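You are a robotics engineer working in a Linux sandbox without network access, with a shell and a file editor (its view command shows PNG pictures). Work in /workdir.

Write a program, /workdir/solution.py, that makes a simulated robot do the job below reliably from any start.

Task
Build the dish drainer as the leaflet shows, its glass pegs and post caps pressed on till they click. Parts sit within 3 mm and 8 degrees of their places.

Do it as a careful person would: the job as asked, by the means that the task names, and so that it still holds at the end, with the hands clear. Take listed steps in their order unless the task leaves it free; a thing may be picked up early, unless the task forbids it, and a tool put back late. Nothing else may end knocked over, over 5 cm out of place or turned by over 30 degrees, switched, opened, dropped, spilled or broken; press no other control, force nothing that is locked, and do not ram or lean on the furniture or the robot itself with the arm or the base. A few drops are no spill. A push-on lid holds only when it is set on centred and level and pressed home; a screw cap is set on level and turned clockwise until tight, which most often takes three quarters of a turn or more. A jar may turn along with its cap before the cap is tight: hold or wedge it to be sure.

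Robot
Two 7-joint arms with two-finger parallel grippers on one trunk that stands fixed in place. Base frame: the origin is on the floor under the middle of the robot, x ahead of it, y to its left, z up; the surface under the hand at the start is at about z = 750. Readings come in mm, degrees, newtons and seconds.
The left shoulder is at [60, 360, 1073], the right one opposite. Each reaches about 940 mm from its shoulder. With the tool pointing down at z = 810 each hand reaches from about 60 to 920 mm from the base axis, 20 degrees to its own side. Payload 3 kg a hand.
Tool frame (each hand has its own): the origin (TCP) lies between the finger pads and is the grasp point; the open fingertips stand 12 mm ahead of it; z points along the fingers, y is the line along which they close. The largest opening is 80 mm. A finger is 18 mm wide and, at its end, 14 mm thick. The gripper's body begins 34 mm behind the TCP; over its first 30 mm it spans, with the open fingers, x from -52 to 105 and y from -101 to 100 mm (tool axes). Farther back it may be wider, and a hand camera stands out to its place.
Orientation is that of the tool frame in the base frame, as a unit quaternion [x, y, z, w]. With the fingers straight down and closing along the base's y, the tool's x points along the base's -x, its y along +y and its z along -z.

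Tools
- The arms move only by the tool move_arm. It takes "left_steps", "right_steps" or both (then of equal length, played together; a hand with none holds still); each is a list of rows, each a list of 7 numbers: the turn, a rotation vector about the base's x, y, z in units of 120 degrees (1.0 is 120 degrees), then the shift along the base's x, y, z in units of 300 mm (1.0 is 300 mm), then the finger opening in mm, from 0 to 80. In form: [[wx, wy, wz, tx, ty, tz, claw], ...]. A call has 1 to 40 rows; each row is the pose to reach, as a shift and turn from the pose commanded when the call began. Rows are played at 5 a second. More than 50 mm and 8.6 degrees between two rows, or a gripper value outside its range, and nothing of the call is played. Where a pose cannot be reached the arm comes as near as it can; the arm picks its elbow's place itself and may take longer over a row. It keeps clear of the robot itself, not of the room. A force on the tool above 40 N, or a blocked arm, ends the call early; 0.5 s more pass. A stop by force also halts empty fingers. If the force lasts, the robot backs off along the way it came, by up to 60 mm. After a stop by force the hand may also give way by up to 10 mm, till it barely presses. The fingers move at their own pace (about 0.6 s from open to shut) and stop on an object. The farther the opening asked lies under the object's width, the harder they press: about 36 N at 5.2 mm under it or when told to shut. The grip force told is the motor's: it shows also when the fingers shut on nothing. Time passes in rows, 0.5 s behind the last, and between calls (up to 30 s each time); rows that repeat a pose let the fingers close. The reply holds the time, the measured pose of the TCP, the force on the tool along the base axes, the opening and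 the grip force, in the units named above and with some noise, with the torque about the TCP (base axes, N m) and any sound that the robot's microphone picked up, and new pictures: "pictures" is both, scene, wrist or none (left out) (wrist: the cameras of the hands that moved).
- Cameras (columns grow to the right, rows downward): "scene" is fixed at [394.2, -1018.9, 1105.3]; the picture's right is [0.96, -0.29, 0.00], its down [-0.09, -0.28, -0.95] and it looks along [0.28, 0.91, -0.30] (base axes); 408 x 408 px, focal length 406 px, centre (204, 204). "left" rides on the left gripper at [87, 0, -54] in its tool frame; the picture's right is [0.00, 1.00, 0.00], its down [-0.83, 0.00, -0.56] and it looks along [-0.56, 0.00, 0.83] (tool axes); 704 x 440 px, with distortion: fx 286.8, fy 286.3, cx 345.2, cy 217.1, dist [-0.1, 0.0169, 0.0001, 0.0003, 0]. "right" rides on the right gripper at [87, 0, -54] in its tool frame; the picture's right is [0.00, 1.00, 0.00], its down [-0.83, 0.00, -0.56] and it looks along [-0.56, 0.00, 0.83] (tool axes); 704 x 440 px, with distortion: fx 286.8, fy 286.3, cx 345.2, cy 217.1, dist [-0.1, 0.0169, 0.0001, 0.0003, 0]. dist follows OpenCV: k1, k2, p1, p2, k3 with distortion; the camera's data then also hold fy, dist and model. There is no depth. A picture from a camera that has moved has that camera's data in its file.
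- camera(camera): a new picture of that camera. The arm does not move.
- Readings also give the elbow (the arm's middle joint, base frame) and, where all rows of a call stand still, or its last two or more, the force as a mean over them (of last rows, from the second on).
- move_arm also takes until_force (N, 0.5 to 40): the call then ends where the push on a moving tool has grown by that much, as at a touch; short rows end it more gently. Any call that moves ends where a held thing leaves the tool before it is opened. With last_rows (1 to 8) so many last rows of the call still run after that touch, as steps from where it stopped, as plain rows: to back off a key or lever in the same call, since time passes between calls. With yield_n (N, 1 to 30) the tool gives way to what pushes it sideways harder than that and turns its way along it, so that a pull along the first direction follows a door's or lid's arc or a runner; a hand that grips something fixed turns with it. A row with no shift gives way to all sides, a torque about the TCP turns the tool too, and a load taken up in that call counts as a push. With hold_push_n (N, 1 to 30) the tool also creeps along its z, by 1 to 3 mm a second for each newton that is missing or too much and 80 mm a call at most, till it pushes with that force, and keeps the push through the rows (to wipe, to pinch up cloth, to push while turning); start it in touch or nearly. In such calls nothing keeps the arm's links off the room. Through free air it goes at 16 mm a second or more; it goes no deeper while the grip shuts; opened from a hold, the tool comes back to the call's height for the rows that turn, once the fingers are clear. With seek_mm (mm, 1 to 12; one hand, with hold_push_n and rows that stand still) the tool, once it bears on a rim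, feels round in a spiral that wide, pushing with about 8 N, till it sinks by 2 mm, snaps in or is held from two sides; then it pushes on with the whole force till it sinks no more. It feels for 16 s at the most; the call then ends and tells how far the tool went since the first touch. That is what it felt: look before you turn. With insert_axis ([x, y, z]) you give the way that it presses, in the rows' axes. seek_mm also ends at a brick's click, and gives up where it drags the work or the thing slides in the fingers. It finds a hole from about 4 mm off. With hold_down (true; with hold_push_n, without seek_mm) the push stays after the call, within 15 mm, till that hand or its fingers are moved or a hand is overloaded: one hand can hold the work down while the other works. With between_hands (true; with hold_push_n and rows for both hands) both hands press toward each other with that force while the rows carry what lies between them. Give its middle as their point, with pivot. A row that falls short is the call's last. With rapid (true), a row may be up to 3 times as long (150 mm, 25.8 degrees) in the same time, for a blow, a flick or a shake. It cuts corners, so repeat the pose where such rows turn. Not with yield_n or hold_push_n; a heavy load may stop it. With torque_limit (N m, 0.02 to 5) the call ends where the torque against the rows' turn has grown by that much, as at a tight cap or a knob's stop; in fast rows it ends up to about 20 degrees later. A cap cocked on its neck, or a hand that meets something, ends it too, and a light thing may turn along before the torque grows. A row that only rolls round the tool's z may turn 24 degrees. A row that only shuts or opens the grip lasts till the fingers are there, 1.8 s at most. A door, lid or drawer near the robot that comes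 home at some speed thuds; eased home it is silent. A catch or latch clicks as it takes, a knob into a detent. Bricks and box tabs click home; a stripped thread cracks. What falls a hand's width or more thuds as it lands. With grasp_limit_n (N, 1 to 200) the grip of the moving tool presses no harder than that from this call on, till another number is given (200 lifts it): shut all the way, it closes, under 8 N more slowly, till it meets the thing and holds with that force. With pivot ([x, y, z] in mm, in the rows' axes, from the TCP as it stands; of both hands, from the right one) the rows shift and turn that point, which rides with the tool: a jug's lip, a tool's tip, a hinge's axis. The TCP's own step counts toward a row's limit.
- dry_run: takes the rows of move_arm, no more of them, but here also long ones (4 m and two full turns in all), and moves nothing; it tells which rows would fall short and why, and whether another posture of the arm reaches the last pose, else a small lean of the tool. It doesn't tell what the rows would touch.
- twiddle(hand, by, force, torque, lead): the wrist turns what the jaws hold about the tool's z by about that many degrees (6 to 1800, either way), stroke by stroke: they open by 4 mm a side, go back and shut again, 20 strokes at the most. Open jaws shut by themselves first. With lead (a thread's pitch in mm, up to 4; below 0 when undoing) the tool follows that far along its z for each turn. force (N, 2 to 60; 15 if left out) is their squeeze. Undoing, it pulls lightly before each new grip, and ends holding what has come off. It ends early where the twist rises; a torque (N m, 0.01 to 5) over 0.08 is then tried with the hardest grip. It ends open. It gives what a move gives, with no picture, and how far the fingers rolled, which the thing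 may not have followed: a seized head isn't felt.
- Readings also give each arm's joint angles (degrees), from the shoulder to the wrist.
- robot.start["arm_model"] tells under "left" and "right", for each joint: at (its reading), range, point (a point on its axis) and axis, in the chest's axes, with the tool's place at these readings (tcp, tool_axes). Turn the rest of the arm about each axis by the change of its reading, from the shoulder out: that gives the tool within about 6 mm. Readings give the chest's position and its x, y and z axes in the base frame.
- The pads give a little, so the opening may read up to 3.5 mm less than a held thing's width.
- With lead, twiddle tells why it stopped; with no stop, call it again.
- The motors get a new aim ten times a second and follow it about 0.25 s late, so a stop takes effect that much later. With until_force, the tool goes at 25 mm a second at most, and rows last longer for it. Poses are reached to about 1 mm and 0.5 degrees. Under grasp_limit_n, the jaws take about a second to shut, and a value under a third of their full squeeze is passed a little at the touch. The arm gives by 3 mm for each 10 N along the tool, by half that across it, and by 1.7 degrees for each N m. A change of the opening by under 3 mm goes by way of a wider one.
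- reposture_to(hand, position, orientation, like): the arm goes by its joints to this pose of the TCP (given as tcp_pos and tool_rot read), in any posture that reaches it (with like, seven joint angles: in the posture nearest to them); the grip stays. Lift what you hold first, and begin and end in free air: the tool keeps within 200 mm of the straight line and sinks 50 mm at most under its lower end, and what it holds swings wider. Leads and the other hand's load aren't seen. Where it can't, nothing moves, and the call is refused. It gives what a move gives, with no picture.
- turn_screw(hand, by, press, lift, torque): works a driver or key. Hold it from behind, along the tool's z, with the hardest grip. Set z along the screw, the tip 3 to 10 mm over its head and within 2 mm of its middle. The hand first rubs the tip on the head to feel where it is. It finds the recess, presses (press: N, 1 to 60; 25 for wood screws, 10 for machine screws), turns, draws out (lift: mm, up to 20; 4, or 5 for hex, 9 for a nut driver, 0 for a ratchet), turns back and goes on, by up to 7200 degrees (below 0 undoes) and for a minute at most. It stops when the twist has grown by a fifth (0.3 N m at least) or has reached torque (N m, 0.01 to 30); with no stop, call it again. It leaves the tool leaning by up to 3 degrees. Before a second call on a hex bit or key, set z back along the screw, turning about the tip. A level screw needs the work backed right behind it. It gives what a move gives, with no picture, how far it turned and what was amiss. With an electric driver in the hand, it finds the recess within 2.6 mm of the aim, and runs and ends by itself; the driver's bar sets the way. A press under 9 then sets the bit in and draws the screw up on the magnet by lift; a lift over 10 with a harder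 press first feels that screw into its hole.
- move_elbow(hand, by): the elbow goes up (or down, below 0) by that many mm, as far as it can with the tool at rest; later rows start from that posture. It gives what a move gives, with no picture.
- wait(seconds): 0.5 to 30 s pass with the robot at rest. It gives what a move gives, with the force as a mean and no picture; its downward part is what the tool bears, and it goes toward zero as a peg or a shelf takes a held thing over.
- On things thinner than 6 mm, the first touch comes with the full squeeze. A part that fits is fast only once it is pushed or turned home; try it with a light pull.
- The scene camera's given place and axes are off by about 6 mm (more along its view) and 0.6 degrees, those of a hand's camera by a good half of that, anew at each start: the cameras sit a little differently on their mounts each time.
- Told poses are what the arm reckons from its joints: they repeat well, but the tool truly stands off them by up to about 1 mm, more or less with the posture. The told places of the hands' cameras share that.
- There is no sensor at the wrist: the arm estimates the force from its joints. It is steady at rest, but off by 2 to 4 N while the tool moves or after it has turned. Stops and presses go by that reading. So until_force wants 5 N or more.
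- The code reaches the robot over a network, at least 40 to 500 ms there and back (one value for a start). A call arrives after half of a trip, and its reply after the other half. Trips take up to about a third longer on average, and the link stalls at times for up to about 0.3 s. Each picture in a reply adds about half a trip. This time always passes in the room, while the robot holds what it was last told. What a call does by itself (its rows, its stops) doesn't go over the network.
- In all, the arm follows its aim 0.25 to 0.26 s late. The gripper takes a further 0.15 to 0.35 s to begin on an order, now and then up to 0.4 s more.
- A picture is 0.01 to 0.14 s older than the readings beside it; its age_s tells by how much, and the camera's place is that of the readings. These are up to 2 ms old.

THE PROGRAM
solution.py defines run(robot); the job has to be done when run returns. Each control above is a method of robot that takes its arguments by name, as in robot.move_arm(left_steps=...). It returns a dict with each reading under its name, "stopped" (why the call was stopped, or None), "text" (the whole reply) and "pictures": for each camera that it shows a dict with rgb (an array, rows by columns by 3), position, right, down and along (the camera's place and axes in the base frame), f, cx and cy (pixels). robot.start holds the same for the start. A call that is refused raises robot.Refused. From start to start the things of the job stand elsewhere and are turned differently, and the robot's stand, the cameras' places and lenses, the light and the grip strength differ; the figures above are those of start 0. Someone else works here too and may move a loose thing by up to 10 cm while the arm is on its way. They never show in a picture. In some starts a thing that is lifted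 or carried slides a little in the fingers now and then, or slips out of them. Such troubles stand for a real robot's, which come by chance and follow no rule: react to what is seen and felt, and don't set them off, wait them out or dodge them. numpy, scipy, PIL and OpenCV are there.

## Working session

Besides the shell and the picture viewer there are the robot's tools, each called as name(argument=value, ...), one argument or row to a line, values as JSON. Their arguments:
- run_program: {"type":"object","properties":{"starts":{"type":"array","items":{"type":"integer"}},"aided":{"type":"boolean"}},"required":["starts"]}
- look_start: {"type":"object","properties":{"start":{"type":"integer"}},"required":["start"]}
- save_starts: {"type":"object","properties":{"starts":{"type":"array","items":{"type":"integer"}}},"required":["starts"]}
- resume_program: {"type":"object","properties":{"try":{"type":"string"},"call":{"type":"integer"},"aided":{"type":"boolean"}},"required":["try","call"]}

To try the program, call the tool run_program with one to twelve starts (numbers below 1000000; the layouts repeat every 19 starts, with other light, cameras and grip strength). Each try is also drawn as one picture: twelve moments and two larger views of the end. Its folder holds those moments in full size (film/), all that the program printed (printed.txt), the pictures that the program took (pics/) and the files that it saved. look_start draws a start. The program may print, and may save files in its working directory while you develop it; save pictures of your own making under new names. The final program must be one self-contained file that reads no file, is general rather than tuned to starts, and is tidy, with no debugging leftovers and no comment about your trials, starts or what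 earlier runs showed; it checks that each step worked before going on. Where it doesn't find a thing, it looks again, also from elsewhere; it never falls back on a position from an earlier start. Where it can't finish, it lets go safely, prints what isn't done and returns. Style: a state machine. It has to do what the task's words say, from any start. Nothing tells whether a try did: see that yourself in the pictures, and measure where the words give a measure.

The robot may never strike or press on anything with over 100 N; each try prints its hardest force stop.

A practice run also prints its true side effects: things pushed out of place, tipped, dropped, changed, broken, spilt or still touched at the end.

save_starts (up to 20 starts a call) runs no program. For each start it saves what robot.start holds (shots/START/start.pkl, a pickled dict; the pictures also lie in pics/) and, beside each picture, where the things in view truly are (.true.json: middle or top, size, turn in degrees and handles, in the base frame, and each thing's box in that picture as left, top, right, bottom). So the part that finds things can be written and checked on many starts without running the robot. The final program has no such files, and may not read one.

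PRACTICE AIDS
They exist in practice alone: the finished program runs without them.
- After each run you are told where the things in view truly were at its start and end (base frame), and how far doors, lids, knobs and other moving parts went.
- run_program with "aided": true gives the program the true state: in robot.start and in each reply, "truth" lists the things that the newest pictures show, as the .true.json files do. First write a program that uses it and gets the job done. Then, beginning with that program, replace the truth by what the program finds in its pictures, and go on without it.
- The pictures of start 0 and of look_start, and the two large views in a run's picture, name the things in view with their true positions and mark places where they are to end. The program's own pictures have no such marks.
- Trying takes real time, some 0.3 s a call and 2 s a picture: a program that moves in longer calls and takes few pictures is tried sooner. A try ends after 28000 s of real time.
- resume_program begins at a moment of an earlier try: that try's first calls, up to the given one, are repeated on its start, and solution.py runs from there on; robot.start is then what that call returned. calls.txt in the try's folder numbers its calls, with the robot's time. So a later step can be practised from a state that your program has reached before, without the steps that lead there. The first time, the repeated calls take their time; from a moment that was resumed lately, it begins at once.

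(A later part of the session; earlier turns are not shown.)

```bash
cd /workdir && cat src/e_scene.py
```

```text
class Relief:
    """The height of whatever stands on each spot, on a grid twice as fine as the maps."""
    STEP = CELL / 2
    ORIGIN = np.array([MAP_X[0, 0], MAP_Y[0, 0]])

    def __init__(self, ground, bodies):
        self.layers = [np.kron(ground, np.ones((2, 2))).astype(np.float32)]
        for shape, at in bodies:
            for solid in shape.solids:
                self._raise(solid, at)

    def _cells(self, points):
        return [((points[..., k] - self.ORIGIN[k]) / self.STEP + 0.5).astype(int).clip(0, size - 1)
                for k, size in enumerate(self.layers[0].shape)]

    def _raise(self, solid, at):
        corners = apply(at, solid.centre) + np.outer((-1, 1), np.abs(at[:3, :3]) @ solid.half)
        window = tuple(slice(low, high + 1) for low, high in self._cells(corners))
        spots = np.dstack([*(np.mgrid[window] * self.STEP + self.ORIGIN[:, None, None]), 0 * self.layers[0][window]])
        enter, leave = solid.crossing(apply(inverse(at), spots), at[2, :3], 0)
        self.layers[0][window] = np.maximum(self.layers[0][window], leave * (leave > enter))

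    def height(self, points, margins):
        """For each margin, the greatest height within about so many mm of each point."""
        while len(self.layers) <= round(max(margins) / self.STEP):
            form = cv2.MORPH_RECT if len(self.layers) % 2 == 0 else cv2.MORPH_CROSS
            self.layers.append(cv2.dilate(self.layers[-1], cv2.getStructuringElement(form, (3, 3))))
        rows, columns = self._cells(np.asarray(points))
        cells = rows * self.layers[0].shape[1] + columns
        return np.array([self.layers[round(margin / self.STEP)].take(cells) for margin in margins])

    def depth(self, points, margins):
        """For each margin, how far each set of points has to rise to be clear."""
        return (self.height(points, margins) - points[..., 2]).max(-1)


# ---------------------------------------------------------------- what stands where

# The merits from which a part is worth a closer look, is taken to be there, and leaves no doubt about its pose.
LIKELY, SURE, CLEAR = 0.42, 0.52, 0.65
ALONG_ROD = (6, 2, 2, 0, 4, 3)          # how far the pose of a lying rod may be off once its sides are found


@dataclass(eq=False)
class Part:
    kind: Kind
    at: np.ndarray
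    merit: float = 0.0
    moves: int = 0              # how often it has been set down elsewhere
    failed: tuple = ()          # poses of the tool that did not get it
    origin: np.ndarray = None   # where it was lost, while it is doubtful that this is it

    @property
    def centre(self):
        return (self.at @ self.kind.middle)[:3, 3]

    @property
    def tilt(self):
        return angle(self.at[:3, 2], UP)

    @property
    def pivot(self):
        """The frame at its middle that is level, with x along its length."""
        length = self.at[:3, 2] if self.kind.is_round else self.at[:3, 0]
        return inverse(self.at) @ flat(*self.centre, np.degrees(np.arctan2(length[1], length[0])))

    def overlaps(self, other):
        points = apply(inverse(other.at) @ self.at, self.kind.hull.skin(6))
        return other.kind.hull.holds(points, 2).mean() > 0.2

    def pierces(self, other):
        if norm(self.centre - other.centre) > self.kind.shape.bounds[1] + other.kind.shape.bounds[1]:
            return False
        return other.kind.shape.holds(apply(inverse(other.at) @ self.at, self.kind.shape.skin(3)), -4).any()

    def share_on(self, mask_of, views):
        """The share of its outline that falls on a mask, over the views."""
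        shares = [np.zeros(1)]
        for view in best_views(views, self.centre):
            at = inverse(view.eye) @ self.at
            pixels, seen = view.project(apply(at, self.kind.shape.outline(inverse(at)[:3, 3])[0]))
            shares.append(sample(mask_of(view), pixels)[seen & view.clear(pixels)])
        return np.concatenate(shares).mean()

    def searched(self, views, spread, screens):
        """The part at the best rated pose round about."""
        shape, colour, views = self.kind.shape, self.kind.colour, best_views(views, self.centre)
        at = search(shape, colour, self.at, spread, views, screens, self.pivot)
        return Part(self.kind, at, rate(shape, colour, [at], views, 2, screens)[0])

    def fitted(self, views, spread, screens):
        """The part with its edges drawn onto those of the pictures."""
        shape, colour, views = self.kind.shape, self.kind.colour, best_views(views, self.centre)
        at, quality = fit_closely(shape, self.at, spread, views, screens, self.pivot)
        return Part(self.kind, at, (quality + rate(shape, colour, [at], views, 2, screens)[0]) / 2)

    def shaken(self, views, spread, screens, count):
        """The best of so many fits that begin round about."""
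        draws = np.vstack([np.zeros(6), np.random.default_rng(count).normal(size=(count, 6)) * spread])
        starts = self.at @ self.pivot @ nudges(draws) @ inverse(self.pivot)
        return likeliest(Part(self.kind, at).fitted(views, spread, screens) for at in starts)

    def slid(self, views, screens):
        """A long thin part at the best rated place along its own length, whichever way round."""
        ways = sorted(range(-46, 47, 2), key=abs)
        if self.kind in RAILS:
            steps = [(along, 0, 0, roll, 0, 0) for along in ways if along % 6 == 0 for roll in range(0, 360, 15)]
        elif self.kind in (POST, PEG) and self.tilt > 20:
            steps = [(0, 0, along, flip, 0, 0) for along in ways for flip in (0, 180)]
        else:
            return self
        poses = self.at @ self.kind.middle @ nudges(np.array(steps)) @ inverse(self.kind.middle)
        poses = poses[self.kind.is_round | (poses[:, 2, 2] > -0.1)]
        merits = rate(self.kind.shape, self.kind.colour, poses, best_views(views, self.centre), 3, screens)
        return Part(self.kind, poses[merits.argmax()])

    def refined(self, views, spread, screens):
        """The part as the pictures show it, from a rough pose."""
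        rough = self.searched(views, spread, screens)
        slid = rough.slid(views, screens)
        return (rough if slid is rough else slid.searched(views, spread, screens)).fitted(views, spread, screens)

    def levelled(self, relief):
        """The part in the nearest square posture, resting on what is under it."""
        up, middle = self.at[2, :3], self.kind.middle
        square = up * (np.abs(up) == np.abs(up).max())
        if self.kind.is_round:
            square = up * ((0, 0, 1) if abs(up[2]) > 0.7 else (1, 1, 0))
        at = self.at @ middle @ pose(rotation=swing(square, up)) @ inverse(middle)
        return Part(self.kind, shifted(at, relief.depth(apply(at, self.kind.shape.skin(5)), [0])[0] * UP))

    def settled(self, views, screens):
        """The part resting squarely, unless the pictures clearly show it propped on something."""
        square = self.fitted(views, self.kind.slack(False), screens)
        if square.merit > 0.9:
            return square
        spread = self.kind.slack(True)
        propped = square.searched(views, spread, screens).fitted(views, spread, screens)
        propped.merit -= 0.04
        return likeliest([square, propped])


def standing(kind, relief, spot):
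    """The poses in which a round part can stand near a spot."""
    places = np.mgrid[-100:101:2.5, -100:101:2.5].reshape(2, -1).T
    places = spot[:2] + places[np.argsort(norm(places))]
    levels = relief.height(places, [4])[0]
    return nudges(np.c_[places, levels, np.zeros((len(places), 3))][levels < TABLE + 25])


def bridging(kind, relief, spot):
    """The poses in which a rod can lie near a spot, across whatever is under it."""
    along, slopes, poses = np.linspace(-0.5, 0.5, 25) * kind.size[2], np.linspace(-0.6, 0.6, 41), []
    for yaw in range(0, 180, 4):
        places = apply(flat(*spot, yaw), np.mgrid[-108:109:18, -110:111:2.5, :1].reshape(3, -1).T)
        under = relief.height(places[:, None] + np.outer(along, turn((0, 0, yaw))[:, 0]), [2.5])[0]
        levels = (under[:, None] - np.outer(slopes, along)).max(-1) + kind.size[0] / 2
        pitches = np.outer(90 - np.degrees(np.arctan(slopes[levels.argmin(1)])), (0, 0, 0, 0, 1, 0))
        middles = nudges(np.c_[places[:, :2], levels.min(1), 0 * places + yaw * UP]) @ nudges(pitches)
        poses += list(middles[levels.min(1) < TABLE + 110] @ inverse(kind.middle))
    return np.array(poses)


def leaning_in(cup):
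    """The poses in which a post can lean in the cup, either way up."""
    feet = [radius * turn((0, 0, yaw))[0] for yaw in range(120, 241, 30) for radius in (8, 16)]
    leans = [pose(foot + 7 * UP, swing(UP, (16, 0, 81) - foot)) @ POST.middle @ posture @ inverse(POST.middle)
             for foot in feet for posture in (UPRIGHT, INVERTED)]
    return np.concatenate([cup @ flat(0, 0, 0, yaw) @ leans for yaw in range(0, 360, 6)])


def likeliest(parts):
    return max(parts, key=lambda part: part.merit)


def best_of(rivals, views, screens):
    """The best settled one of several rough poses of a part."""
    rivals = sorted(rivals, key=lambda part: -part.merit)[:3]
    return likeliest(part.settled(views, screens) for part in rivals)


class Scene:
    """The table, the things that stay where they are, the drainer so far, and the loose parts."""

    def __init__(self):
        self.base = None
        self.ground = self.table = None
        self.inland = None          # how far each spot lies from the table's edges
        self.trays, self.leaflet = [], []
        self.loose = []
        self.ruled_out = []         # what looked like a part from afar, and is none
        self.fitted = []            # (kind, seat)

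    def parts(self, without=None):
        """The loose and the fitted parts, as (kind, pose)."""
        return ([(part.kind, part.at) for part in self.loose if part is not without]
                + [(kind, self.base @ seat) for kind, seat in self.fitted])

    def bodies(self, without=None, hulls=False):
        """All that stands on the table, as (shape, pose)."""
        parts = [(kind.hull if hulls else kind.shape, at) for kind, at in self.parts(without)]
        return [(BASE, self.base), *self.trays, *self.leaflet, *parts]

    def relief(self, without=None, more=()):
        return Relief(self.ground, [*self.bodies(without, hulls=True), *more])

    def when_due(self, kind):
        """The scene as it will be once the steps before this kind's are done."""
        later, earlier = copy.copy(self), KINDS[:KINDS.index(kind)]
        later.loose = [part for part in self.loose if part.kind not in earlier]
        later.fitted = self.fitted + [(other, seat) for other in earlier for seat in self.open_seats(other)]
        return later

    @property
    def due(self):
        """The kind of part whose turn it is."""
        return next((kind for kind in KINDS if self.open_seats(kind)), None)

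    def open_seats(self, kind):
        return [seat for seat in dict(STEPS)[kind] if not any(seat is taken for _, taken in self.fitted)]

    def stock(self, kind):
        return [part for part in self.loose if part.kind is kind]

    def missing(self, kind):
        return len(self.open_seats(kind)) - len(self.stock(kind))

    def is_certain(self):
        """Whether all parts are found, each either clearly seen or standing as it came packed."""
        clear = [part.merit > CLEAR or part.kind in PACKED and part.tilt < 3 for part in self.loose]
        return all(clear) and not any(map(self.missing, KINDS))

    def find_base(self, views):
        """Look for the base all over the table."""
        tries = []
        for x, y, yaw in patches(colour_map(views, "green", TABLE + FLOOR), 300, 190, 1, range(0, 180, 3)):
            tries += [search(BASE, None, flat(x, y, TABLE, yaw + k), (4, 4, 0, 0, 0, 1.5), views) for k in (0, 180)]
        if not tries:
            return False
        best = tries[rate(BASE, None, tries, views, 2).argmax()]
        at, quality = fit(BASE, best, (5, 5, 0, 0, 0, 2), views)
        if quality > 0.35:
            self.base = at
        return quality > 0.35

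    def track_base(self, views, more=()):
        """Follow the drainer, which slides easily, and tie the other hand's views to the first one by it."""
        if not views:
            return False
        frame = Shape()
        frame.join(BASE, np.eye(4))
        for kind, seat in self.fitted:
            if kind in FRAME:
                frame.join(kind.shape, seat)
        screens = [body for body in self.bodies()[1:] if body[0] not in [kind.shape for kind in FRAME]] + list(more)
        for reach, least in ((0, 0.5), (5, 0.5), (12, 0.5), (0, 0.4)):
            at = search(frame, None, self.base, (reach, reach, 0, 0, 0, reach / 3), views, screens) if reach else self.base
            body = Estimate(flat(*at[:2, 3], TABLE, heading(at)), (3, 3, 0.7, 0.1, 0.1, 1))
            errors = [FIXED] + [VIEW_ERROR if view.camera is views[0].camera else ARM_ERROR for view in views[1:]]
            sightings = [Sighting(view, frame, body, screens, Estimate(view.tool, error))
                         for view, error in zip(views, errors)]
            adjust(sightings)
            self.quality = [agreement([s]) for s in sightings]
            if agreement(sightings) > least:
                self.base = body.at
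                for sighting in sightings:
                    sighting.view.tool = sighting.tool.at
                return True
        return False

    def seat_pose(self, kind, seat, views, more=()):
        """Where a part belongs now; the tips of the posts that it goes on are looked up, as posts have some play."""
        at = self.base @ seat
        posts = [self.base @ place for other, place in self.fitted if other is POST
                 and kind.hull.holds(apply(inverse(seat), [[*place[:2, 3], seat[2, 3] + 1]]), 0)[0]]
        if not posts:
            return at
        screens = [body for body in self.bodies() if body[0] is not POST.shape] + list(more)
        seen = [fit(POST.shape, post, (0.3, 0.3, 0.3, 0.6, 0.6, 0), views, screens)[0] for post in posts]
        due, found = (apply_each(inverse(at) @ np.array(poses), POST.size[2] * UP[None])[:, 0] for poses in (posts, seen))
        yaw = np.degrees(np.cross(due, found)[:, 2].sum() / (np.sum(due[:, :2] ** 2) + 1))
        return at @ flat(*(found - due).mean(0)[:2], 0, yaw)

    def chart_room(self, views):
        """Find the table's edges, the wall with its window sill, the trays, the leaflet and the cloths."""
        wood = colour_map(views, "wood", TABLE)
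        bare = ndimage.binary_opening(wood > 0.6, iterations=3)
        rows, columns = MAP_X[bare.sum(1) > 40, 0], MAP_Y[0, bare.sum(0) > 40]
        front, right, wall = rows.min(), columns.min(), columns.max()
        self.table = (MAP_X > front) & (MAP_Y > right) & (MAP_Y < wall)
        self.inland = (ndimage.distance_transform_edt(self.table) * CELL).astype(np.float32)
        self.ground = np.full(MAP_X.shape, TABLE)
        self.ground[(MAP_Y > wall - 55) & (MAP_X < front + 130)] = TABLE + 250
        self.ground[MAP_Y > wall] = TABLE + 2000

        self.trays = []
        spots = patches(colour_map(views, "grey", TABLE + PLATE) * self.table, 312, 208, 2, range(-30, 31, 3))
        for shape, (x, y, yaw) in zip((TRAY, RAIL_TRAY), sorted(spots, key=lambda spot: -spot[1])):
            self.trays.append((shape, search(shape, "grey", flat(x, y, TABLE, yaw), (8, 8, 0, 0, 0, 2), views)))
        self.refit_trays(views)

        covered = np.nan_to_num(1 - wood, nan=1) * (MAP_X > front + 380)
        tries = [flat(x, y, TABLE, yaw) for x in np.arange(380, 560, 5) + front
                 for y in np.arange(right + 210, wall - 210, 10) for yaw in range(-20, 21, 2)]
        sheet, around = np.mgrid[4:40:8, -200:201:20, :1], np.mgrid[-36:0:8, -200:201:20, :1]
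        beside = np.mgrid[-10:30:2, -222:223:444, :1]
        merit = 0
        for points, weight in ((sheet, 2), (around, -1), (beside, -0.5)):
            cells = (apply_each(np.array(tries), points.reshape(3, -1).T)[..., :2] - Relief.ORIGIN) / CELL
            merit = merit + weight * sample(covered, cells[..., ::-1]).mean(1)
        at = search(LEAFLET, None, tries[merit.argmax()] @ LEAFLET_LEAN, (3, 8, 0, 0, 0, 1), views,
                    pivot=inverse(LEAFLET_LEAN))
        self.leaflet = [(LEAFLET, at)]

        for colour in ("blue", "yellow"):
            cloth = ndimage.binary_closing(colour_map(views, colour, TABLE + 12) * self.table > 0.5, iterations=4)
            inside = ndimage.distance_transform_edt(ndimage.binary_opening(cloth, iterations=3)) * CELL
            self.ground = np.maximum(self.ground, TABLE + np.minimum(4 * inside, 25))

    def refit_trays(self, views):
        screens = [(part.kind.hull, part.at) for part in self.loose]
        self.trays = [(shape, fit(shape, at, (5, 5, 0, 0, 0, 2), views, screens)[0]) for shape, at in self.trays]

    def lookalikes(self, kind):
        """The leaflet and the known parts that could pass for this kind by their colour."""
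        colours = (kind.colour, "cream") if kind is POST else (kind.colour,)
        return self.leaflet + [(other.shape, at) for other, at in self.parts() if other.colour in colours]

    def guesses(self, kind, views, count):
        """Rough poses of a kind of part, from where its colour shows."""
        relief = Relief(self.ground, [(BASE, self.base), *self.trays])
        open_ground = ndimage.binary_dilation(self.table, iterations=1 if kind.is_round else 30)
        open_ground &= (self.ground < TABLE + 500) & ~footprint(*self.leaflet[0], 0)
        screens = self.lookalikes(kind)
        if kind.colour == "green":
            open_ground &= ~footprint(BASE, self.base, 3)
        for posture in kind.postures:
            length, width, height = kind.extent(posture)
            chart = open_ground * np.minimum(*(colour_map(views, kind.trace, TABLE + 5 + share * height, screens)
                                               for share in (0.25, 0.8)))
            yaws = [0] if abs(length - width) < 1 else range(0, 180, 45 if length < 30 > width else 3)
            for x, y, yaw in patches(chart, length, width, count, yaws, self.table):
                level = min(relief.height((x, y), [0])[0], TABLE + 25)
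                ends_differ = posture is LYING and length < 150
                for more in range(0, 360, 90 if kind in (CAP, HOOP) else 180) if ends_differ else [0]:
                    yield kind.resting(posture, x, y, level, yaw + more)

    def outlines(self, kind, views, count):
        """Rough poses of a kind of part by its edges alone, for where glare or shade hides its colour."""
        relief, found = self.relief(), []
        for posture, x, y in itertools.product(kind.postures, MAP_X[::32, 0], MAP_Y[0, ::32]):
            length, width, _ = kind.extent(posture)
            grid = np.mgrid[-56:57:max(4, (length - width) / 5), -56:57:4, :1].reshape(3, -1).T
            poses, near = [], best_views(views, np.array([x, y, TABLE + 30]), 2)
            for yaw in [0] if length - width < 1 else np.arange(0, 180, 900 / length):
                places = apply(flat(x, y, 0, yaw), grid)
                places[:, 2] = relief.height(places, [5])[0]
                free = (np.abs(places[:, :2] - (x, y)).max(1) < 41) & (self.inland_at(places) > 0)
                places = places[free & (places[:, 2] < TABLE + 25)]
                poses += list(nudges(np.c_[places, 0 * places]) @ kind.resting(posture, 0, 0, 0, yaw))
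            if poses:
                merits = rate(kind.shape.sketch, None, poses, near, 3.5)
                found.append(Part(kind, poses[merits.argmax()], merits.max()))
        for part in sorted(found, key=lambda part: -part.merit)[:4 * count]:
            yield from (flat(*part.centre, yaw) @ shifted(part.at, -part.centre) for yaw in (0, 180))

    def resting_parts(self, kind, views, poses):
        """The likeliest parts that the pictures show at some rough poses."""
        screens, found = self.bodies(), []
        rough = [Part(kind, at).searched(views, kind.slack(False), screens) for at in poses]
        rough.sort(key=lambda part: -part.merit)
        while rough and len(found) < self.missing(kind) + 2:
            rivals = [part for part in rough if norm(part.centre - rough[0].centre) < 15]
            found.append(best_of(rivals, views, screens))
            rough = [part for part in rough if part not in rivals]
        return self.weighed(found, views)

    def find(self, kind, views, spot=None, least=LIKELY, reach=np.inf):
        """Add the parts of a kind that the pictures show and that are not known yet; near a spot, in any pose."""
        packed = [Part(kind, at @ place) for shape, at in self.trays if shape is TRAY for place in PACKED.get(kind, ())]
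        self._adopt([part.fitted(views, (2, 2, 0.3, 0, 0, 1), self.bodies()) for part in packed], SURE)
        if not (missing := self.missing(kind)):
            return
        found = self.resting_parts(kind, views, [at for at in self.guesses(kind, views, missing + 5)
                                                 if spot is None or norm(at[:2, 3] - spot[:2]) < reach])
        if kind.colour == "cream" and reach == np.inf and sum(part.merit > CLEAR for part in found) < missing:
            found += self.resting_parts(kind, views, self.outlines(kind, views, missing + 5))
            found.sort(key=lambda part: -part.merit)
        doubtful = [part.centre for part in found[:missing] if part.merit < CLEAR]
        if spot is not None:
            doubtful = [spot] + [centre for centre in doubtful if norm((centre - spot)[:2]) > 130]
        for centre in doubtful:
            found += self.tumbled(kind, views, centre)
        self._adopt([replace(part, origin=spot if part.merit < CLEAR else None) for part in found], least)

    def tumbled(self, kind, views, spot):
        """Parts that may have come to rest near a spot."""
        views = views if len(views) < 6 else best_views(views, spot, 6)
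        known = self.lookalikes(kind) + [(BASE, self.base)] * (kind.colour == "green")
        floor = Relief(self.ground, [(BASE, self.base), *self.leaflet])
        cloud = Cloud(views, kind.trace, spot, known, floor, self.inland_at)
        poses = cloud.poses(kind.shape, 10) + [self.base @ seat for seat in self.open_seats(kind)]
        screens, relief = self.bodies(), self.relief()
        found = self.weighed([Part(kind, at).refined(views, kind.slack(True), screens) for at in poses], views)
        again = [part.refined(views, kind.slack(True), screens) for part in found[:4]]
        again += [part.levelled(relief).refined(views, kind.slack(False), screens) for part in found[:3]]
        found += self.weighed(again, views)
        return found + (self.dull_posts(views, spot) if kind is POST and likeliest(found).merit < 0.75 else [])

    def dull_posts(self, views, spot):
        """Posts near a spot that their colour does not give away: steel mirrors what is round it."""
        screens, relief = self.bodies(), self.relief()
        upright = self.by_edges(POST, views, standing(POST, relief, spot))[:3]
        lying = self.by_edges(POST, views, bridging(POST, relief, spot))[:8]
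        lying += [part.refined(views, ALONG_ROD, screens) for part in lying]
        for kept in (16, 6, 2):
            lying = self.weighed([part.shaken(views, ALONG_ROD, screens, 80 // kept) for part in lying[:kept]], views)
        upright = [part.fitted(views, POST.slack(False), screens) for part in upright]
        for poses in [leaning_in(at) for kind, at in self.parts() if kind is CUP]:
            best = poses[np.argsort(-rate(POST.shape.sketch, None, poses, views, 3))[:20]]
            upright.append(likeliest(Part(POST, at).fitted(views, (2, 2, 2, 3, 3, 3), screens) for at in best))
        return lying + self.weighed(upright, views)

    def by_edges(self, kind, views, poses):
        """The likeliest of many poses of a rod, by its edges alone."""
        merits = np.concatenate([rate(kind.shape.sketch, None, poses[first:first + 600], views, 3)
                                 for first in range(0, len(poses), 600)])
        found = []
        while len(poses) and len(found) < 50:
            found.append(Part(kind, poses[merits.argmax()], merits.max()))
            apart = norm(apply_each(inverse(found[-1].at) @ poses, np.outer((0, 80), UP))[..., :2]).max(1) > 15
            poses, merits = poses[apart], merits[apart]
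        return self.weighed(found, views)

    def inland_at(self, points):
        return sample(self.inland, (points[..., :2] - Relief.ORIGIN)[..., ::-1] / CELL)

    def in_cup(self, part):
        """Whether a part is a post that stands in the cup."""
        middles = [apply(inverse(at), part.centre) - 63 * UP for kind, at in self.parts() if kind is CUP]
        return part.kind is POST and abs(part.at[2, 2]) > 0.9 and any(norm(way * (1, 1, 4)) < 22 for way in middles)

    def weighed(self, parts, views):
        """The parts, the likeliest first, with less merit where they float, would fall, sink in or cross another."""
        floor, relief = Relief(0 * self.ground + TABLE, [(BASE, self.base)]), self.relief()
        others = [Part(*entry) for entry in self.parts()]
        compass = np.transpose([turn((0, 0, yaw))[0] for yaw in range(0, 360, 10)])
        clutter = cache(lambda view: np.maximum(cv2.dilate(view.covered(self.bodies(), widest=80), np.ones((5, 5))),
                                                view.covered(self.leaflet)))
        for part in parts:
            if self.in_cup(part):
                part.merit -= 0.06
                continue
            points = apply(part.at, part.kind.hull.skin(5))
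            gaps = points[:, 2] - relief.height(points, [2.5, 5]) + 100 * (self.inland_at(points) == 0)
            afloat = gaps[0].min()
            overhang = -((points[gaps[1] < max(afloat, 0) + 6] - part.centre) @ compass).max(0).min()
            sunk = floor.height(part.centre, [0])[0] - part.centre[2] + min(part.kind.size) / 2
            crossed = any(part.pierces(other) or other.pierces(part) for other in others)
            part.merit -= 0.02 * max(afloat - 4, 0) + 0.04 * max(sunk - 3, 0) + np.clip(overhang / 100, 0, 0.15)
            part.merit -= 0.15 * crossed + 0.3 * (self.inland_at(part.centre) == 0)
            if part.kind is POST:
                part.merit -= 0.5 * max(part.share_on(clutter, views) - 0.3, 0)
        return sorted(parts, key=lambda part: -part.merit)

    def reviewed(self, part, views):
        """A known part as close pictures show it, whichever way up it turns out to be."""
        kind, rest = part.kind, copy.copy(self)
        rest.loose = [other for other in self.loose if other is not part]
        screens, spread = rest.bodies(), kind.slack(part.tilt % 90 > 1)
        rivals = [part.fitted(views, spread, screens), part.searched(views, spread, screens).settled(views, screens)]
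        if kind in (CAP, CUP) and likeliest(rivals).merit < 0.85:
            level = part.centre[2] - kind.extent(part.at)[2] / 2
            rough = [Part(kind, kind.resting(posture, *part.centre[:2], level, yaw)) for posture in kind.postures
                     for yaw in (range(0, 360, 45) if posture is LYING else [0])]
            rivals.append(best_of([one.searched(views, kind.slack(False), screens) for one in rough], views, screens))
        if kind in (POST, PEG) and part.tilt > 20:
            rivals = rest.weighed([*rivals, part.refined(views, spread, screens)], views)
            if rivals[0].merit < 0.8 and len(views) > 1:
                rivals += [one for one in rest.tumbled(kind, views, part.centre) if norm(one.centre - part.centre) < 60]
                rivals += rest.weighed([likeliest(rivals).shaken(views, ALONG_ROD, screens, 30)], views)
        return likeliest(rivals)

    def _adopt(self, parts, least):
        """Take on the likeliest of the parts, unless another one is in their place."""
        self.tried = parts
        for part in sorted(parts, key=lambda part: -part.merit):
            known = [Part(kind, at) for kind, at in self.parts() if not (kind is CUP and self.in_cup(part))]
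            known += self.ruled_out * bool(part.merit < CLEAR)
            if part.merit > least and self.missing(part.kind) and not any(part.overlaps(other) for other in known):
                self.loose.append(part)

    def off_base(self, points):
        """How far points lie outside the base."""
        return (np.abs(apply(inverse(self.base), points)[..., :2]) - (150, 95)).max(-1)

    def seat_of(self, part):
        """The open seat that a part sits in, if any."""
        for seat in self.open_seats(part.kind):
            due = nearest_alike(part.kind, self.base @ seat, part.at)
            miss = offset(due @ part.kind.middle, part.at @ part.kind.middle)
            if norm(miss[:3]) < 2.5 and norm(miss[3:]) < 4:
                return seat
        return None

    def mark_fitted(self, part, seat):
        self.loose.remove(part)
        self.fitted.append((part.kind, seat))

    def mark_loose(self, kind, seat):
        self.fitted = [entry for entry in self.fitted if entry[1] is not seat]
        self.loose.append(Part(kind, self.base @ seat))
        return self.loose[-1]
```

```bash
cd /workdir && cat src/h_job.py
```

```text
# ---------------------------------------------------------------- the job

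# Places (x, y, yaw) of the cameras for a look over the table, and for a second one from elsewhere.
SCANS = [
    {"right": [(470, -380, 0), (660, -380, 0), (660, -120, 0), (470, -120, 0)],
     "left": [(470, 120, 0), (660, 120, 0), (660, 330, 0), (470, 330, 0)]},
    {"right": [(380, -470, -25), (570, -500, -25), (700, -250, 10), (400, -100, 25)],
     "left": [(380, 100, -25), (600, 30, -15), (700, 240, 10), (400, 320, 25)]},
]
FIRM = (0.8, 0.2, 0.8, 0.3, 0.5, 0.2)       # how well a part's place in the fingers is known, in the tool's axes
SHIFTED = (1.2, 0.2, 2, 0.3, 1.5, 0.2)      # the same once it is known to have shifted by about so much
SLID = (5, 0.3, 5, 1, 8, 0.3)               # the same after it has slid any way
TIPPED = (0, 0, 0, 0, 3, 0)                 # the same if it may have turned between the pads
AIMS = [(0, 0), (0, 0), (0.8, 0.8), (-0.8, -0.8)]       # where to aim, miss after miss
HOVER = 24                                  # how high above its mate a part is measured
PATIENCE = 30                               # setbacks before giving up
MOST_TRANSFERS = 80
SEARCHES = 3                                # how often in a row the table is searched for a part to go on with


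class State(Enum):
    SURVEY = auto()
    CHOOSE = auto()
    LOOK_ROUND = auto()
    SEARCH = auto()
    INSPECT = auto()
    DRAG = auto()
    GRASP = auto()
    CARRY = auto()
    ALIGN = auto()
    INSERT = auto()
    PRESS = auto()
    PRESS_TOP = auto()
    BACK_OUT = auto()
    SET_DOWN = auto()
    RELEASE = auto()
    VERIFY = auto()
    RECOVER = auto()
    FINISH = auto()
    DONE = auto()


class Job:
    """The state machine: each state is a method that does its step, checks it and names the next state."""

    def __init__(self, robot):
        self.robot = robot
        self.arms = [Arm(robot, "left"), Arm(robot, "right")]
        self.scene = Scene()
        self.planner = Planner(self.scene, self.arms)
        self.plan = None
        self.step = None            # the kind of part whose turn it is
        self.sought = None          # the kind of part to look for, and the spot where it was last
        self.spot = None
        self.misses = self.setbacks = self.transfers = self.dead_ends = 0

    def run(self):
        state = State.SURVEY
        while state is not State.DONE:
            try:
                state = getattr(self, state.name.lower())()
            except Dropped:
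                back = (self.plan.part.at - self.held)[:3, 3]
                self.lose(Part(self.kind, shifted(self.held, min(norm(back), 40) * unit(back))))
                state = self.setback(f"the {self.kind.name} slipped out of the fingers", State.RECOVER)
            except (Blocked, self.robot.Refused) as trouble:
                state = State.DONE if state is State.FINISH else self.setback(trouble, State.RECOVER)

    def setback(self, what, state):
        print(f"Setback: {what}")
        self.setbacks += 1
        return state if self.setbacks < PATIENCE else State.FINISH

    def lose(self, part):
        self.sought, self.spot, self.step = part.kind, part.centre if part.origin is None else part.origin, None

    # ------------------------------------------------------------ moving and looking

    @property
    def arm(self):
        return self.plan.arm

    @property
    def kind(self):
        return self.plan.part.kind

    @property
    def held(self):
        """The pose of the part in the fingers."""
        return self.arm.at @ inverse(self.plan.grip)

    @property
    def gap(self):
        """How high the held part is above its goal."""
        return (self.held - self.plan.goal)[2, 3]

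    def over_goal(self, height):
        """The tool's pose that holds the part so far above its goal."""
        return shifted(self.plan.goal @ self.plan.grip, height * UP)

    def other(self, arm):
        return self.arms[arm is self.arms[0]]

    def surroundings(self, arm):
        other = self.other(arm)
        return self.scene.relief(more=other.bodies + ([(self.kind.hull, self.held)] if other.held_width else []))

    def route(self, arm, goal):
        load = apply(inverse(self.plan.grip), self.kind.hull.skin(10)) if arm.held_width else np.zeros((0, 3))
        bends = way_round(arm, self.scene, goal) if arm.held_width and self.kind is CAP and not self.misses else ()
        return route(arm, self.surroundings(arm), goal, load, bends)

    def can_travel(self, arm, goal):
        try:
            return arm.reaches(self.route(arm, goal))
        except (Blocked, self.robot.Refused):
            return False

    def travel(self, arm, goal):
        arm.move(*self.route(arm, goal), step=30 if arm.held_width else 45)
        arm.raise_elbow()

    def park(self, arm):
        if not arm.resting:
            self.travel(arm, arm.ready)
            arm.unwind()
            arm.move(arm.rest)

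    def look(self, arm):
        return arm.look(self.other(arm).bodies)

    def scan(self, places):
        """Pictures of the whole table, from high above all that stands on it."""
        views = []
        for arm in self.arms:
            arm.opening = 80.0
            for x, y, yaw in places[arm.side]:
                arm.move(camera_pose((x, y, 1070), yaw, 22))
                views.append(self.look(arm))
            arm.move(arm.ready)
            arm.raise_elbow()
            arm.unwind()
            arm.move(arm.rest)
        return views

    def close_views(self, arm, tool):
        """Pictures of the spot that lies between the fingers at a pose of the tool, one after the other."""
        for at in close_poses(arm, self.surroundings(arm), tool):
            self.travel(arm, at)
            yield self.look(arm)

    def views_round(self, arm, spot):
        """Pictures of a spot from above, from several sides."""
        views = []
        for at in round_poses(arm, self.surroundings(arm), spot):
            self.travel(arm, at)
            views.append(self.look(arm))
        return views

    def side_views(self):
        """A picture of the held part by the other hand, if that can get a look at it."""
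        watcher, points = self.other(self.arm), apply(self.held, self.kind.hull.skin(8))
        watcher.opening = 80.0
        screens = self.scene.bodies() + self.arm.bodies
        for at in side_poses(watcher, self.arm, self.surroundings(watcher), points, screens)[:6]:
            if self.can_travel(watcher, at):
                way = self.route(watcher, at)
                self.travel(watcher, at)
                view = self.look(watcher)
                watcher.move(*way[::-1])
                self.park(watcher)
                return [view]
        return []

    def locate_drainer(self, views):
        return self.scene.track_base(best_views(views, self.scene.base[:3, 3])) or self.scene.find_base(views)

    def fit_held(self, views, spread):
        """The pose in which the pictures show the held part, sought round about, and how well they show it."""
        shape, grip, screens = self.kind.shape, self.plan.grip, self.scene.bodies()
        at = search(shape, self.kind.colour, self.held, spread, views, screens, grip)
        return fit_closely(shape, at, spread, views, screens, grip)

    def is_between_pads(self, at):
        """Whether the fingers could hold the part at a pose."""
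        points = apply(inverse(self.arm.at) @ at, self.kind.hull.skin(2))
        return (np.abs(points[:, ::2] - (0, 1.5)) < (3, 8)).all(1).any()

    def gauge(self, views):
        """The pose of the held part, how well the pictures show it, and whether it has moved in the fingers."""
        ways = [-way * UP for way in (-3, *range(3, 31, 3))] + [way * self.arm.at[:3, 0] for way in (-6, -3, 3, 6)]
        starts = [(self.held, FIRM)] + [(shifted(self.held, way), SHIFTED) for way in ways]
        firm, *moved = [fit_closely(self.kind.shape, at, spread, views, self.scene.bodies(), self.plan.grip)
                        for at, spread in starts]
        moved = [entry for entry in (*moved, self.fit_held(views, SLID)) if self.is_between_pads(entry[0])]
        slid = max([firm, *moved], key=lambda entry: entry[1])
        self.note = [*self.note, firm[1], slid[1], offset(self.arm.at, slid[0] @ self.plan.grip)[[0, 2, 4]]]
        return (*slid, True) if slid[1] > firm[1] + 0.08 / len(views) else (*firm, False)

    def tipping(self, points):
        """How far points of the held part seem to have risen, as it turned between the pads."""
        return (apply(self.fit_held([self.look(self.arm)], TIPPED)[0], points) - apply(self.held, points))[:, 2]

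    def bear_down(self):
        """From a touch, press ever harder until the click."""
        lowest = shifted(self.arm.at, -16 * UP)
        for force in (14, 20, 26):
            if not self.arm.clicked and self.arm.read("force")[2] < 30:
                self.arm.touch(lowest, max(force - self.arm.read("force")[2], 5), step=1.5)
                self.note = *self.note, force, (self.arm.at - lowest)[:3, 3] - 16 * UP, self.arm.read("force")[2], self.arm.heard

    # ------------------------------------------------------------ the states

    def survey(self):
        for arm in self.arms:
            arm.move(shifted(arm.at, (0, arm.sign * 300 - arm.at[1, 3], 0)), arm.rest)
        views = []
        for places in SCANS:
            views += self.scan(places)
            for arm in self.arms:
                calibrate_on_fingers(arm.camera, [view for view in views if view.camera is arm.camera])
            if self.scene.find_base(views):
                self.scene.base = calibrate_on_base(self.scene.base, views)
                self.scene.loose = []
                self.scene.chart_room(views)
                for kind in (HOOP, POST, PEG, LONG_RAIL, SHORT_RAIL, CUP, CAP):
                    self.scene.find(kind, views)
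                if self.scene.is_certain():
                    break
        if self.scene.base is None:
            print("The drainer's base was not found.")
            return State.FINISH
        return State.CHOOSE

    def choose(self):
        due = self.scene.due
        self.transfers += 1
        if due is None or self.transfers > MOST_TRANSFERS:
            return State.FINISH
        self.sought, self.spot, self.misses = None, None, 0
        self.plan = self.planner.emptying(due) or due is not self.step and self.planner.clearing(due)
        if not self.plan:
            self.step = due
            self.plan = self.scene.stock(due) and self.planner.next_transfer(due, self.scene.open_seats(due))
        self.dead_ends = 0 if self.plan else self.dead_ends + 1
        if self.plan:
            return State.INSPECT
        self.scene.loose = [part for part in self.scene.loose if part.kind is not due]
        self.sought = due
        return self.setback(f"no {due.name} is at hand", State.SEARCH if self.dead_ends <= SEARCHES else State.FINISH)

    def look_round(self):
        """Look for a lost part round about the spot where it was last."""
        self.arm.opening = 80.0
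        views = self.views_round(self.arm, self.spot)
        if len(views) > 1:
            self.scene.track_base(views)
            self.scene.find(self.sought, views, self.spot, SURE + 0.05, reach=260)
        return State.SEARCH if self.scene.missing(self.sought) else State.CHOOSE

    def search(self):
        """Look for a part all over the table."""
        for arm in self.arms:
            self.park(arm)
        views = []
        for places, least in zip(SCANS, (SURE, LIKELY)):
            views += self.scan(places)
            self.locate_drainer(views)
            self.scene.find(self.sought, views, self.spot, least)
            if not self.scene.missing(self.sought):
                return State.CHOOSE
        print(f"A {self.sought.name} was not found.")
        return State.CHOOSE if self.scene.stock(self.sought) or self.sought is not self.step else State.FINISH

    def inspect(self):
        """Look at the chosen part from close by, and plan its grasp anew from there."""
        part = self.plan.part
        self.park(self.other(self.arm))
        views = list(self.close_views(self.arm, self.plan.grasp))
        if self.scene.off_base(part.centre) < 0:
            self.scene.track_base(views)
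        seen = self.scene.reviewed(part, views)
        self.note = seen.merit, offset(part.at, seen.at)
        if seen.merit < SURE + 0.08 * max(len(part.failed) - 1, 0):
            self.scene.loose.remove(part)
            self.scene.ruled_out.append(part)
            self.lose(part)
            return self.setback(f"a {part.kind.name} is not where it was seen", State.LOOK_ROUND)
        before, part.at = part.at, nearest_alike(part.kind, seen.at, part.at)
        if self.plan.seat is not None and not part.kind.clicks and (seat := self.scene.seat_of(part)) is not None:
            self.scene.mark_fitted(part, seat)
            return State.CHOOSE
        relief, change = self.scene.relief(part), offset(before @ self.plan.grip, part.at @ self.plan.grip)
        choices = grasps(self.arm, relief, part).values() if self.plan.width else []
        if plan := best_transfer(choices, relief, alike(part.kind, self.plan.goal)):
            self.plan = replace(plan, seat=self.plan.seat, topples=self.plan.topples)
        elif norm(change[:3]) < 3 and norm(change[3:]) < 5:
            self.plan.grasp = nudged(self.plan.grasp, change)
        else:
            return self.setback(f"a {part.kind.name} lies otherwise than it seemed", State.CHOOSE)
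        return State.GRASP if self.plan.width else State.DRAG

    def drag(self):
        """Press the shut fingertips on the part and pull it to where there is room."""
        arm, plan = self.arm, self.plan
        arm.shut()
        self.travel(arm, shifted(plan.grasp, 20 * UP))
        if arm.touch(shifted(plan.grasp, -8 * UP), 6, step=2):
            low = shifted(arm.at, -2.5 * UP)
            arm.play(arm.path([arm.at, low, shifted(low, (self.over_goal(0) - plan.grasp)[:3, 3])], 4), until_force=20)
        arm.move(shifted(arm.at, 30 * UP), step=8)
        self.scene.loose.remove(plan.part)
        self.lose(Part(self.kind, plan.goal))
        return State.LOOK_ROUND

    def grasp(self):
        arm, plan = self.arm, self.plan
        arm.open(plan.opening)
        top = apply(plan.part.at, self.kind.hull.skin(20))[:, 2].max()
        above = shifted(plan.grasp, max(top + 20 - plan.grasp[2, 3], 20) * UP)
        self.travel(arm, above)
        merit = plan.part.fitted([self.look(arm)], (1, 1, 1, 1, 1, 1), self.scene.bodies(plan.part)).merit
        self.note = [merit]
        if merit < 0.35 and not plan.part.failed:
            return self.miss_grasp("it has moved", above)
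        arm.settle(above, within=1.0)
        if arm.touch(shifted(plan.grasp, 3.5 * UP), 8):
            return self.miss_grasp("the fingers met something on the way down", above)
        arm.touch(plan.grasp, 6, step=1)
        arm.shut()
        if not -4 < arm.width - plan.width < 2.5:
            return self.miss_grasp(f"the fingers shut to {arm.width} mm", above)
        plan.grip = nudged(plan.grip, offset(plan.grasp, arm.at) * (1, 0, 1, 0, 1, 0))
        arm.held_width, plan.part.origin = arm.width, None
        self.scene.loose.remove(plan.part)
        arm.move(shifted(arm.at, 25 * UP), step=6)
        return State.CARRY

    def miss_grasp(self, what, above):
        self.plan.part.failed += (self.plan.grasp,)
        self.arm.open(self.plan.opening)
        self.arm.move(above, step=10)
        return self.setback(f"{self.kind.name}: {what}", State.INSPECT)

    def carry(self):
        if not self.other(self.arm).resting:
            self.travel(self.arm, self.arm.ready)
            self.park(self.other(self.arm))
        self.travel(self.arm, self.over_goal(self.kind.depth + HOVER))
        return State.SET_DOWN if self.plan.seat is None else State.ALIGN

    def put_back(self, why):
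        """Return the held part to where it was taken, to grasp it anew."""
        self.plan.part.failed += (self.plan.grasp,)
        self.plan = replace(self.plan, seat=None, goal=self.plan.part.at)
        return self.setback(why, State.CARRY)

    def align(self):
        """Measure the part against its seat; from the side as well, where one camera cannot tell."""
        if self.misses >= len(AIMS):
            return self.put_back(f"the {self.kind.name} does not go in")
        views, load = [self.look(self.arm)], [(self.kind.shape, self.held)]
        if not self.scene.track_base(views, load):
            self.locate_drainer(self.views_round(self.arm, self.scene.base[:3, 3]))
            self.plan.goal = nearest_alike(self.kind, self.scene.base @ self.plan.seat, self.plan.goal)
            self.misses += 1
            return self.setback("the drainer is not where it was", State.CARRY)
        held, quality, moved = self.gauge(views)
        if self.kind in RAILS or self.misses or moved or quality < CLEAR or self.plan.part.tilt > 12:
            views += self.side_views()
            self.scene.track_base(views, load)
            held = self.gauge(views)[0]
        self.plan.grip = inverse(held) @ self.arm.at
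        seat = self.scene.seat_pose(self.kind, self.plan.seat, views, load)
        self.plan.goal = shifted(nearest_alike(self.kind, seat, held), (*AIMS[self.misses], 0))
        return State.INSERT

    def insert(self):
        arm, depth = self.arm, self.kind.depth
        entered = depth - (6 if self.kind is CAP else 4)
        ends = np.outer((-0.45, 0.45), (self.kind.size[0], 0, 0))
        arm.heard, touched = "", False
        arm.move(self.over_goal(depth + 10), self.over_goal(depth + 4), step=10)
        arm.settle(self.over_goal(depth + 3), apply(inverse(self.plan.grip), ends))
        if self.kind in RAILS:
            before = self.tipping(ends)
            touched = arm.touch(self.over_goal(depth - 10), 8)
            if not touched and max(self.tipping(ends) - before) > 4:
                return self.setback(f"one end of the {self.kind.name} missed its post", State.BACK_OUT)
        touched = touched or arm.touch(self.over_goal(-6), 8)
        if entered < self.gap < depth + 2:
            self.note = *self.note, "wiggle", self.gap
            arm.wiggle(twist=0 if self.kind.is_round else 100 / self.kind.size[0])
            touched = arm.touch(self.over_goal(-6), 6)
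        self.note = *self.note, touched, offset(self.plan.goal, self.held), arm.heard
        if self.gap > entered:
            return self.setback(f"the {self.kind.name} stopped {self.gap:.0f} mm above its seat", State.BACK_OUT)
        return State.PRESS if self.kind is PEG else State.RELEASE

    def press(self):
        """Press the part home while the fingers hold it."""
        self.bear_down()
        return State.RELEASE

    def press_top(self):
        """Press the part home with the tips of the shut fingers."""
        arm, above = self.arm, self.arm.at
        arm.shut()
        tips = apply(above, finger_shape(0).skin(4))
        tip = tips[tips[:, 2] < tips[:, 2].min() + 1].mean(0)
        contact = shifted(above, apply(self.plan.part.at, self.kind.size[2] * UP) - tip)
        arm.move(shifted(contact, 8 * UP), step=10)
        if arm.touch(shifted(contact, -10 * UP), 6, step=2):
            self.note = [(arm.at - contact)[:3, 3]]
            self.bear_down()
        arm.move(shifted(arm.at, 10 * UP), above, step=8)
        return State.VERIFY

    def back_out(self):
        self.misses += 1
        self.arm.move(shifted(self.arm.at, (self.kind.depth + HOVER - self.gap) * UP), step=6)
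        return State.ALIGN

    def set_down(self):
        views = [self.look(self.arm)]
        held, _, moved = self.gauge(views)
        if moved:
            held = self.gauge(views + self.side_views())[0]
        self.plan.grip = inverse(held) @ self.arm.at
        self.arm.move(self.over_goal(self.kind.depth + 10), step=10)
        self.arm.settle(self.over_goal(self.kind.depth + 5), within=1.0)
        self.arm.touch(self.over_goal(-5), 6, step=3)
        self.note = *self.note, self.gap
        return State.RELEASE

    def release(self):
        arm = self.arm
        self.plan.part.at = self.held
        self.scene.loose.append(self.plan.part)
        arm.open(self.plan.width + 8)
        top = apply(self.held, self.kind.hull.skin(20))[:, 2].max()
        back = nudged(arm.at, (0, 0, -15 * (lean(arm.at) > 35), 0, 0, 0))
        arm.move(back, back, shifted(back, max(top + 25 - back[2, 3], 25) * UP), step=10)
        unpressed = self.kind.clicks and self.plan.seat is not None and not self.arm.clicked
        return State.PRESS_TOP if unpressed else State.VERIFY

    def verify(self):
        """Look whether the part sits in its place; if not, it counts as loose again."""
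        part, seat, views = self.plan.part, self.plan.seat, []
        if self.plan.topples:
            self.scene.loose.remove(part)
            self.lose(part)
            return State.LOOK_ROUND
        if seat is None:
            part.at, part.moves = Part(part.kind, self.plan.goal).levelled(self.scene.relief(part)).at, part.moves + 1
            return State.CHOOSE
        for view in self.close_views(self.arm, self.over_goal(0)):
            views.append(view)
            self.scene.track_base(views)
            due = Part(part.kind, nearest_alike(part.kind, self.scene.base @ seat, part.at))
            seen = due.fitted(views, (1.5, 1.5, 1.5, 2, 2, 1), self.scene.bodies(part))
            self.note = *self.note, seen.merit, offset(due.at, seen.at)
            if self.arm.clicked if part.kind.clicks else seen.merit > LIKELY and self.scene.seat_of(seen) is seat:
                self.scene.mark_fitted(part, seat)
                return State.CHOOSE
        return self.setback(f"the {part.kind.name} does not sit in its place", State.CHOOSE)

    def recover(self):
        """Get clear after a stop or a slip, and take up the work from what is there now."""
        for arm in self.arms:
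            arm.play([arm.at])
            if not arm.resting:
                arm.play(arm.path([arm.at, shifted(arm.at, max(TABLE + 230 - arm.at[2, 3], 0) * UP)], 15))
        if self.scene.ground is None:
            return State.SURVEY
        if not self.plan:
            return State.CHOOSE
        if self.arm.held_width:
            self.misses += 1
            return State.CARRY
        self.plan.part.failed += (self.plan.grasp,)
        return State.LOOK_ROUND if self.sought else State.CHOOSE

    def finish(self):
        """Put back what is still held, and take the hands away."""
        for kind in KINDS:
            if self.scene.open_seats(kind):
                print(f"Not done: {len(self.scene.open_seats(kind))} x {kind.name}")
        if self.plan and self.arm.held_width:
            above = shifted(self.plan.grasp, 40 * UP)
            self.travel(self.arm, above)
            self.arm.touch(self.plan.grasp, 6)
            self.arm.open(self.plan.opening)
            self.arm.move(above, step=10)
        for arm in self.arms:
            self.park(arm)
        return State.DONE


def run(robot):
    Job(robot).run()
```

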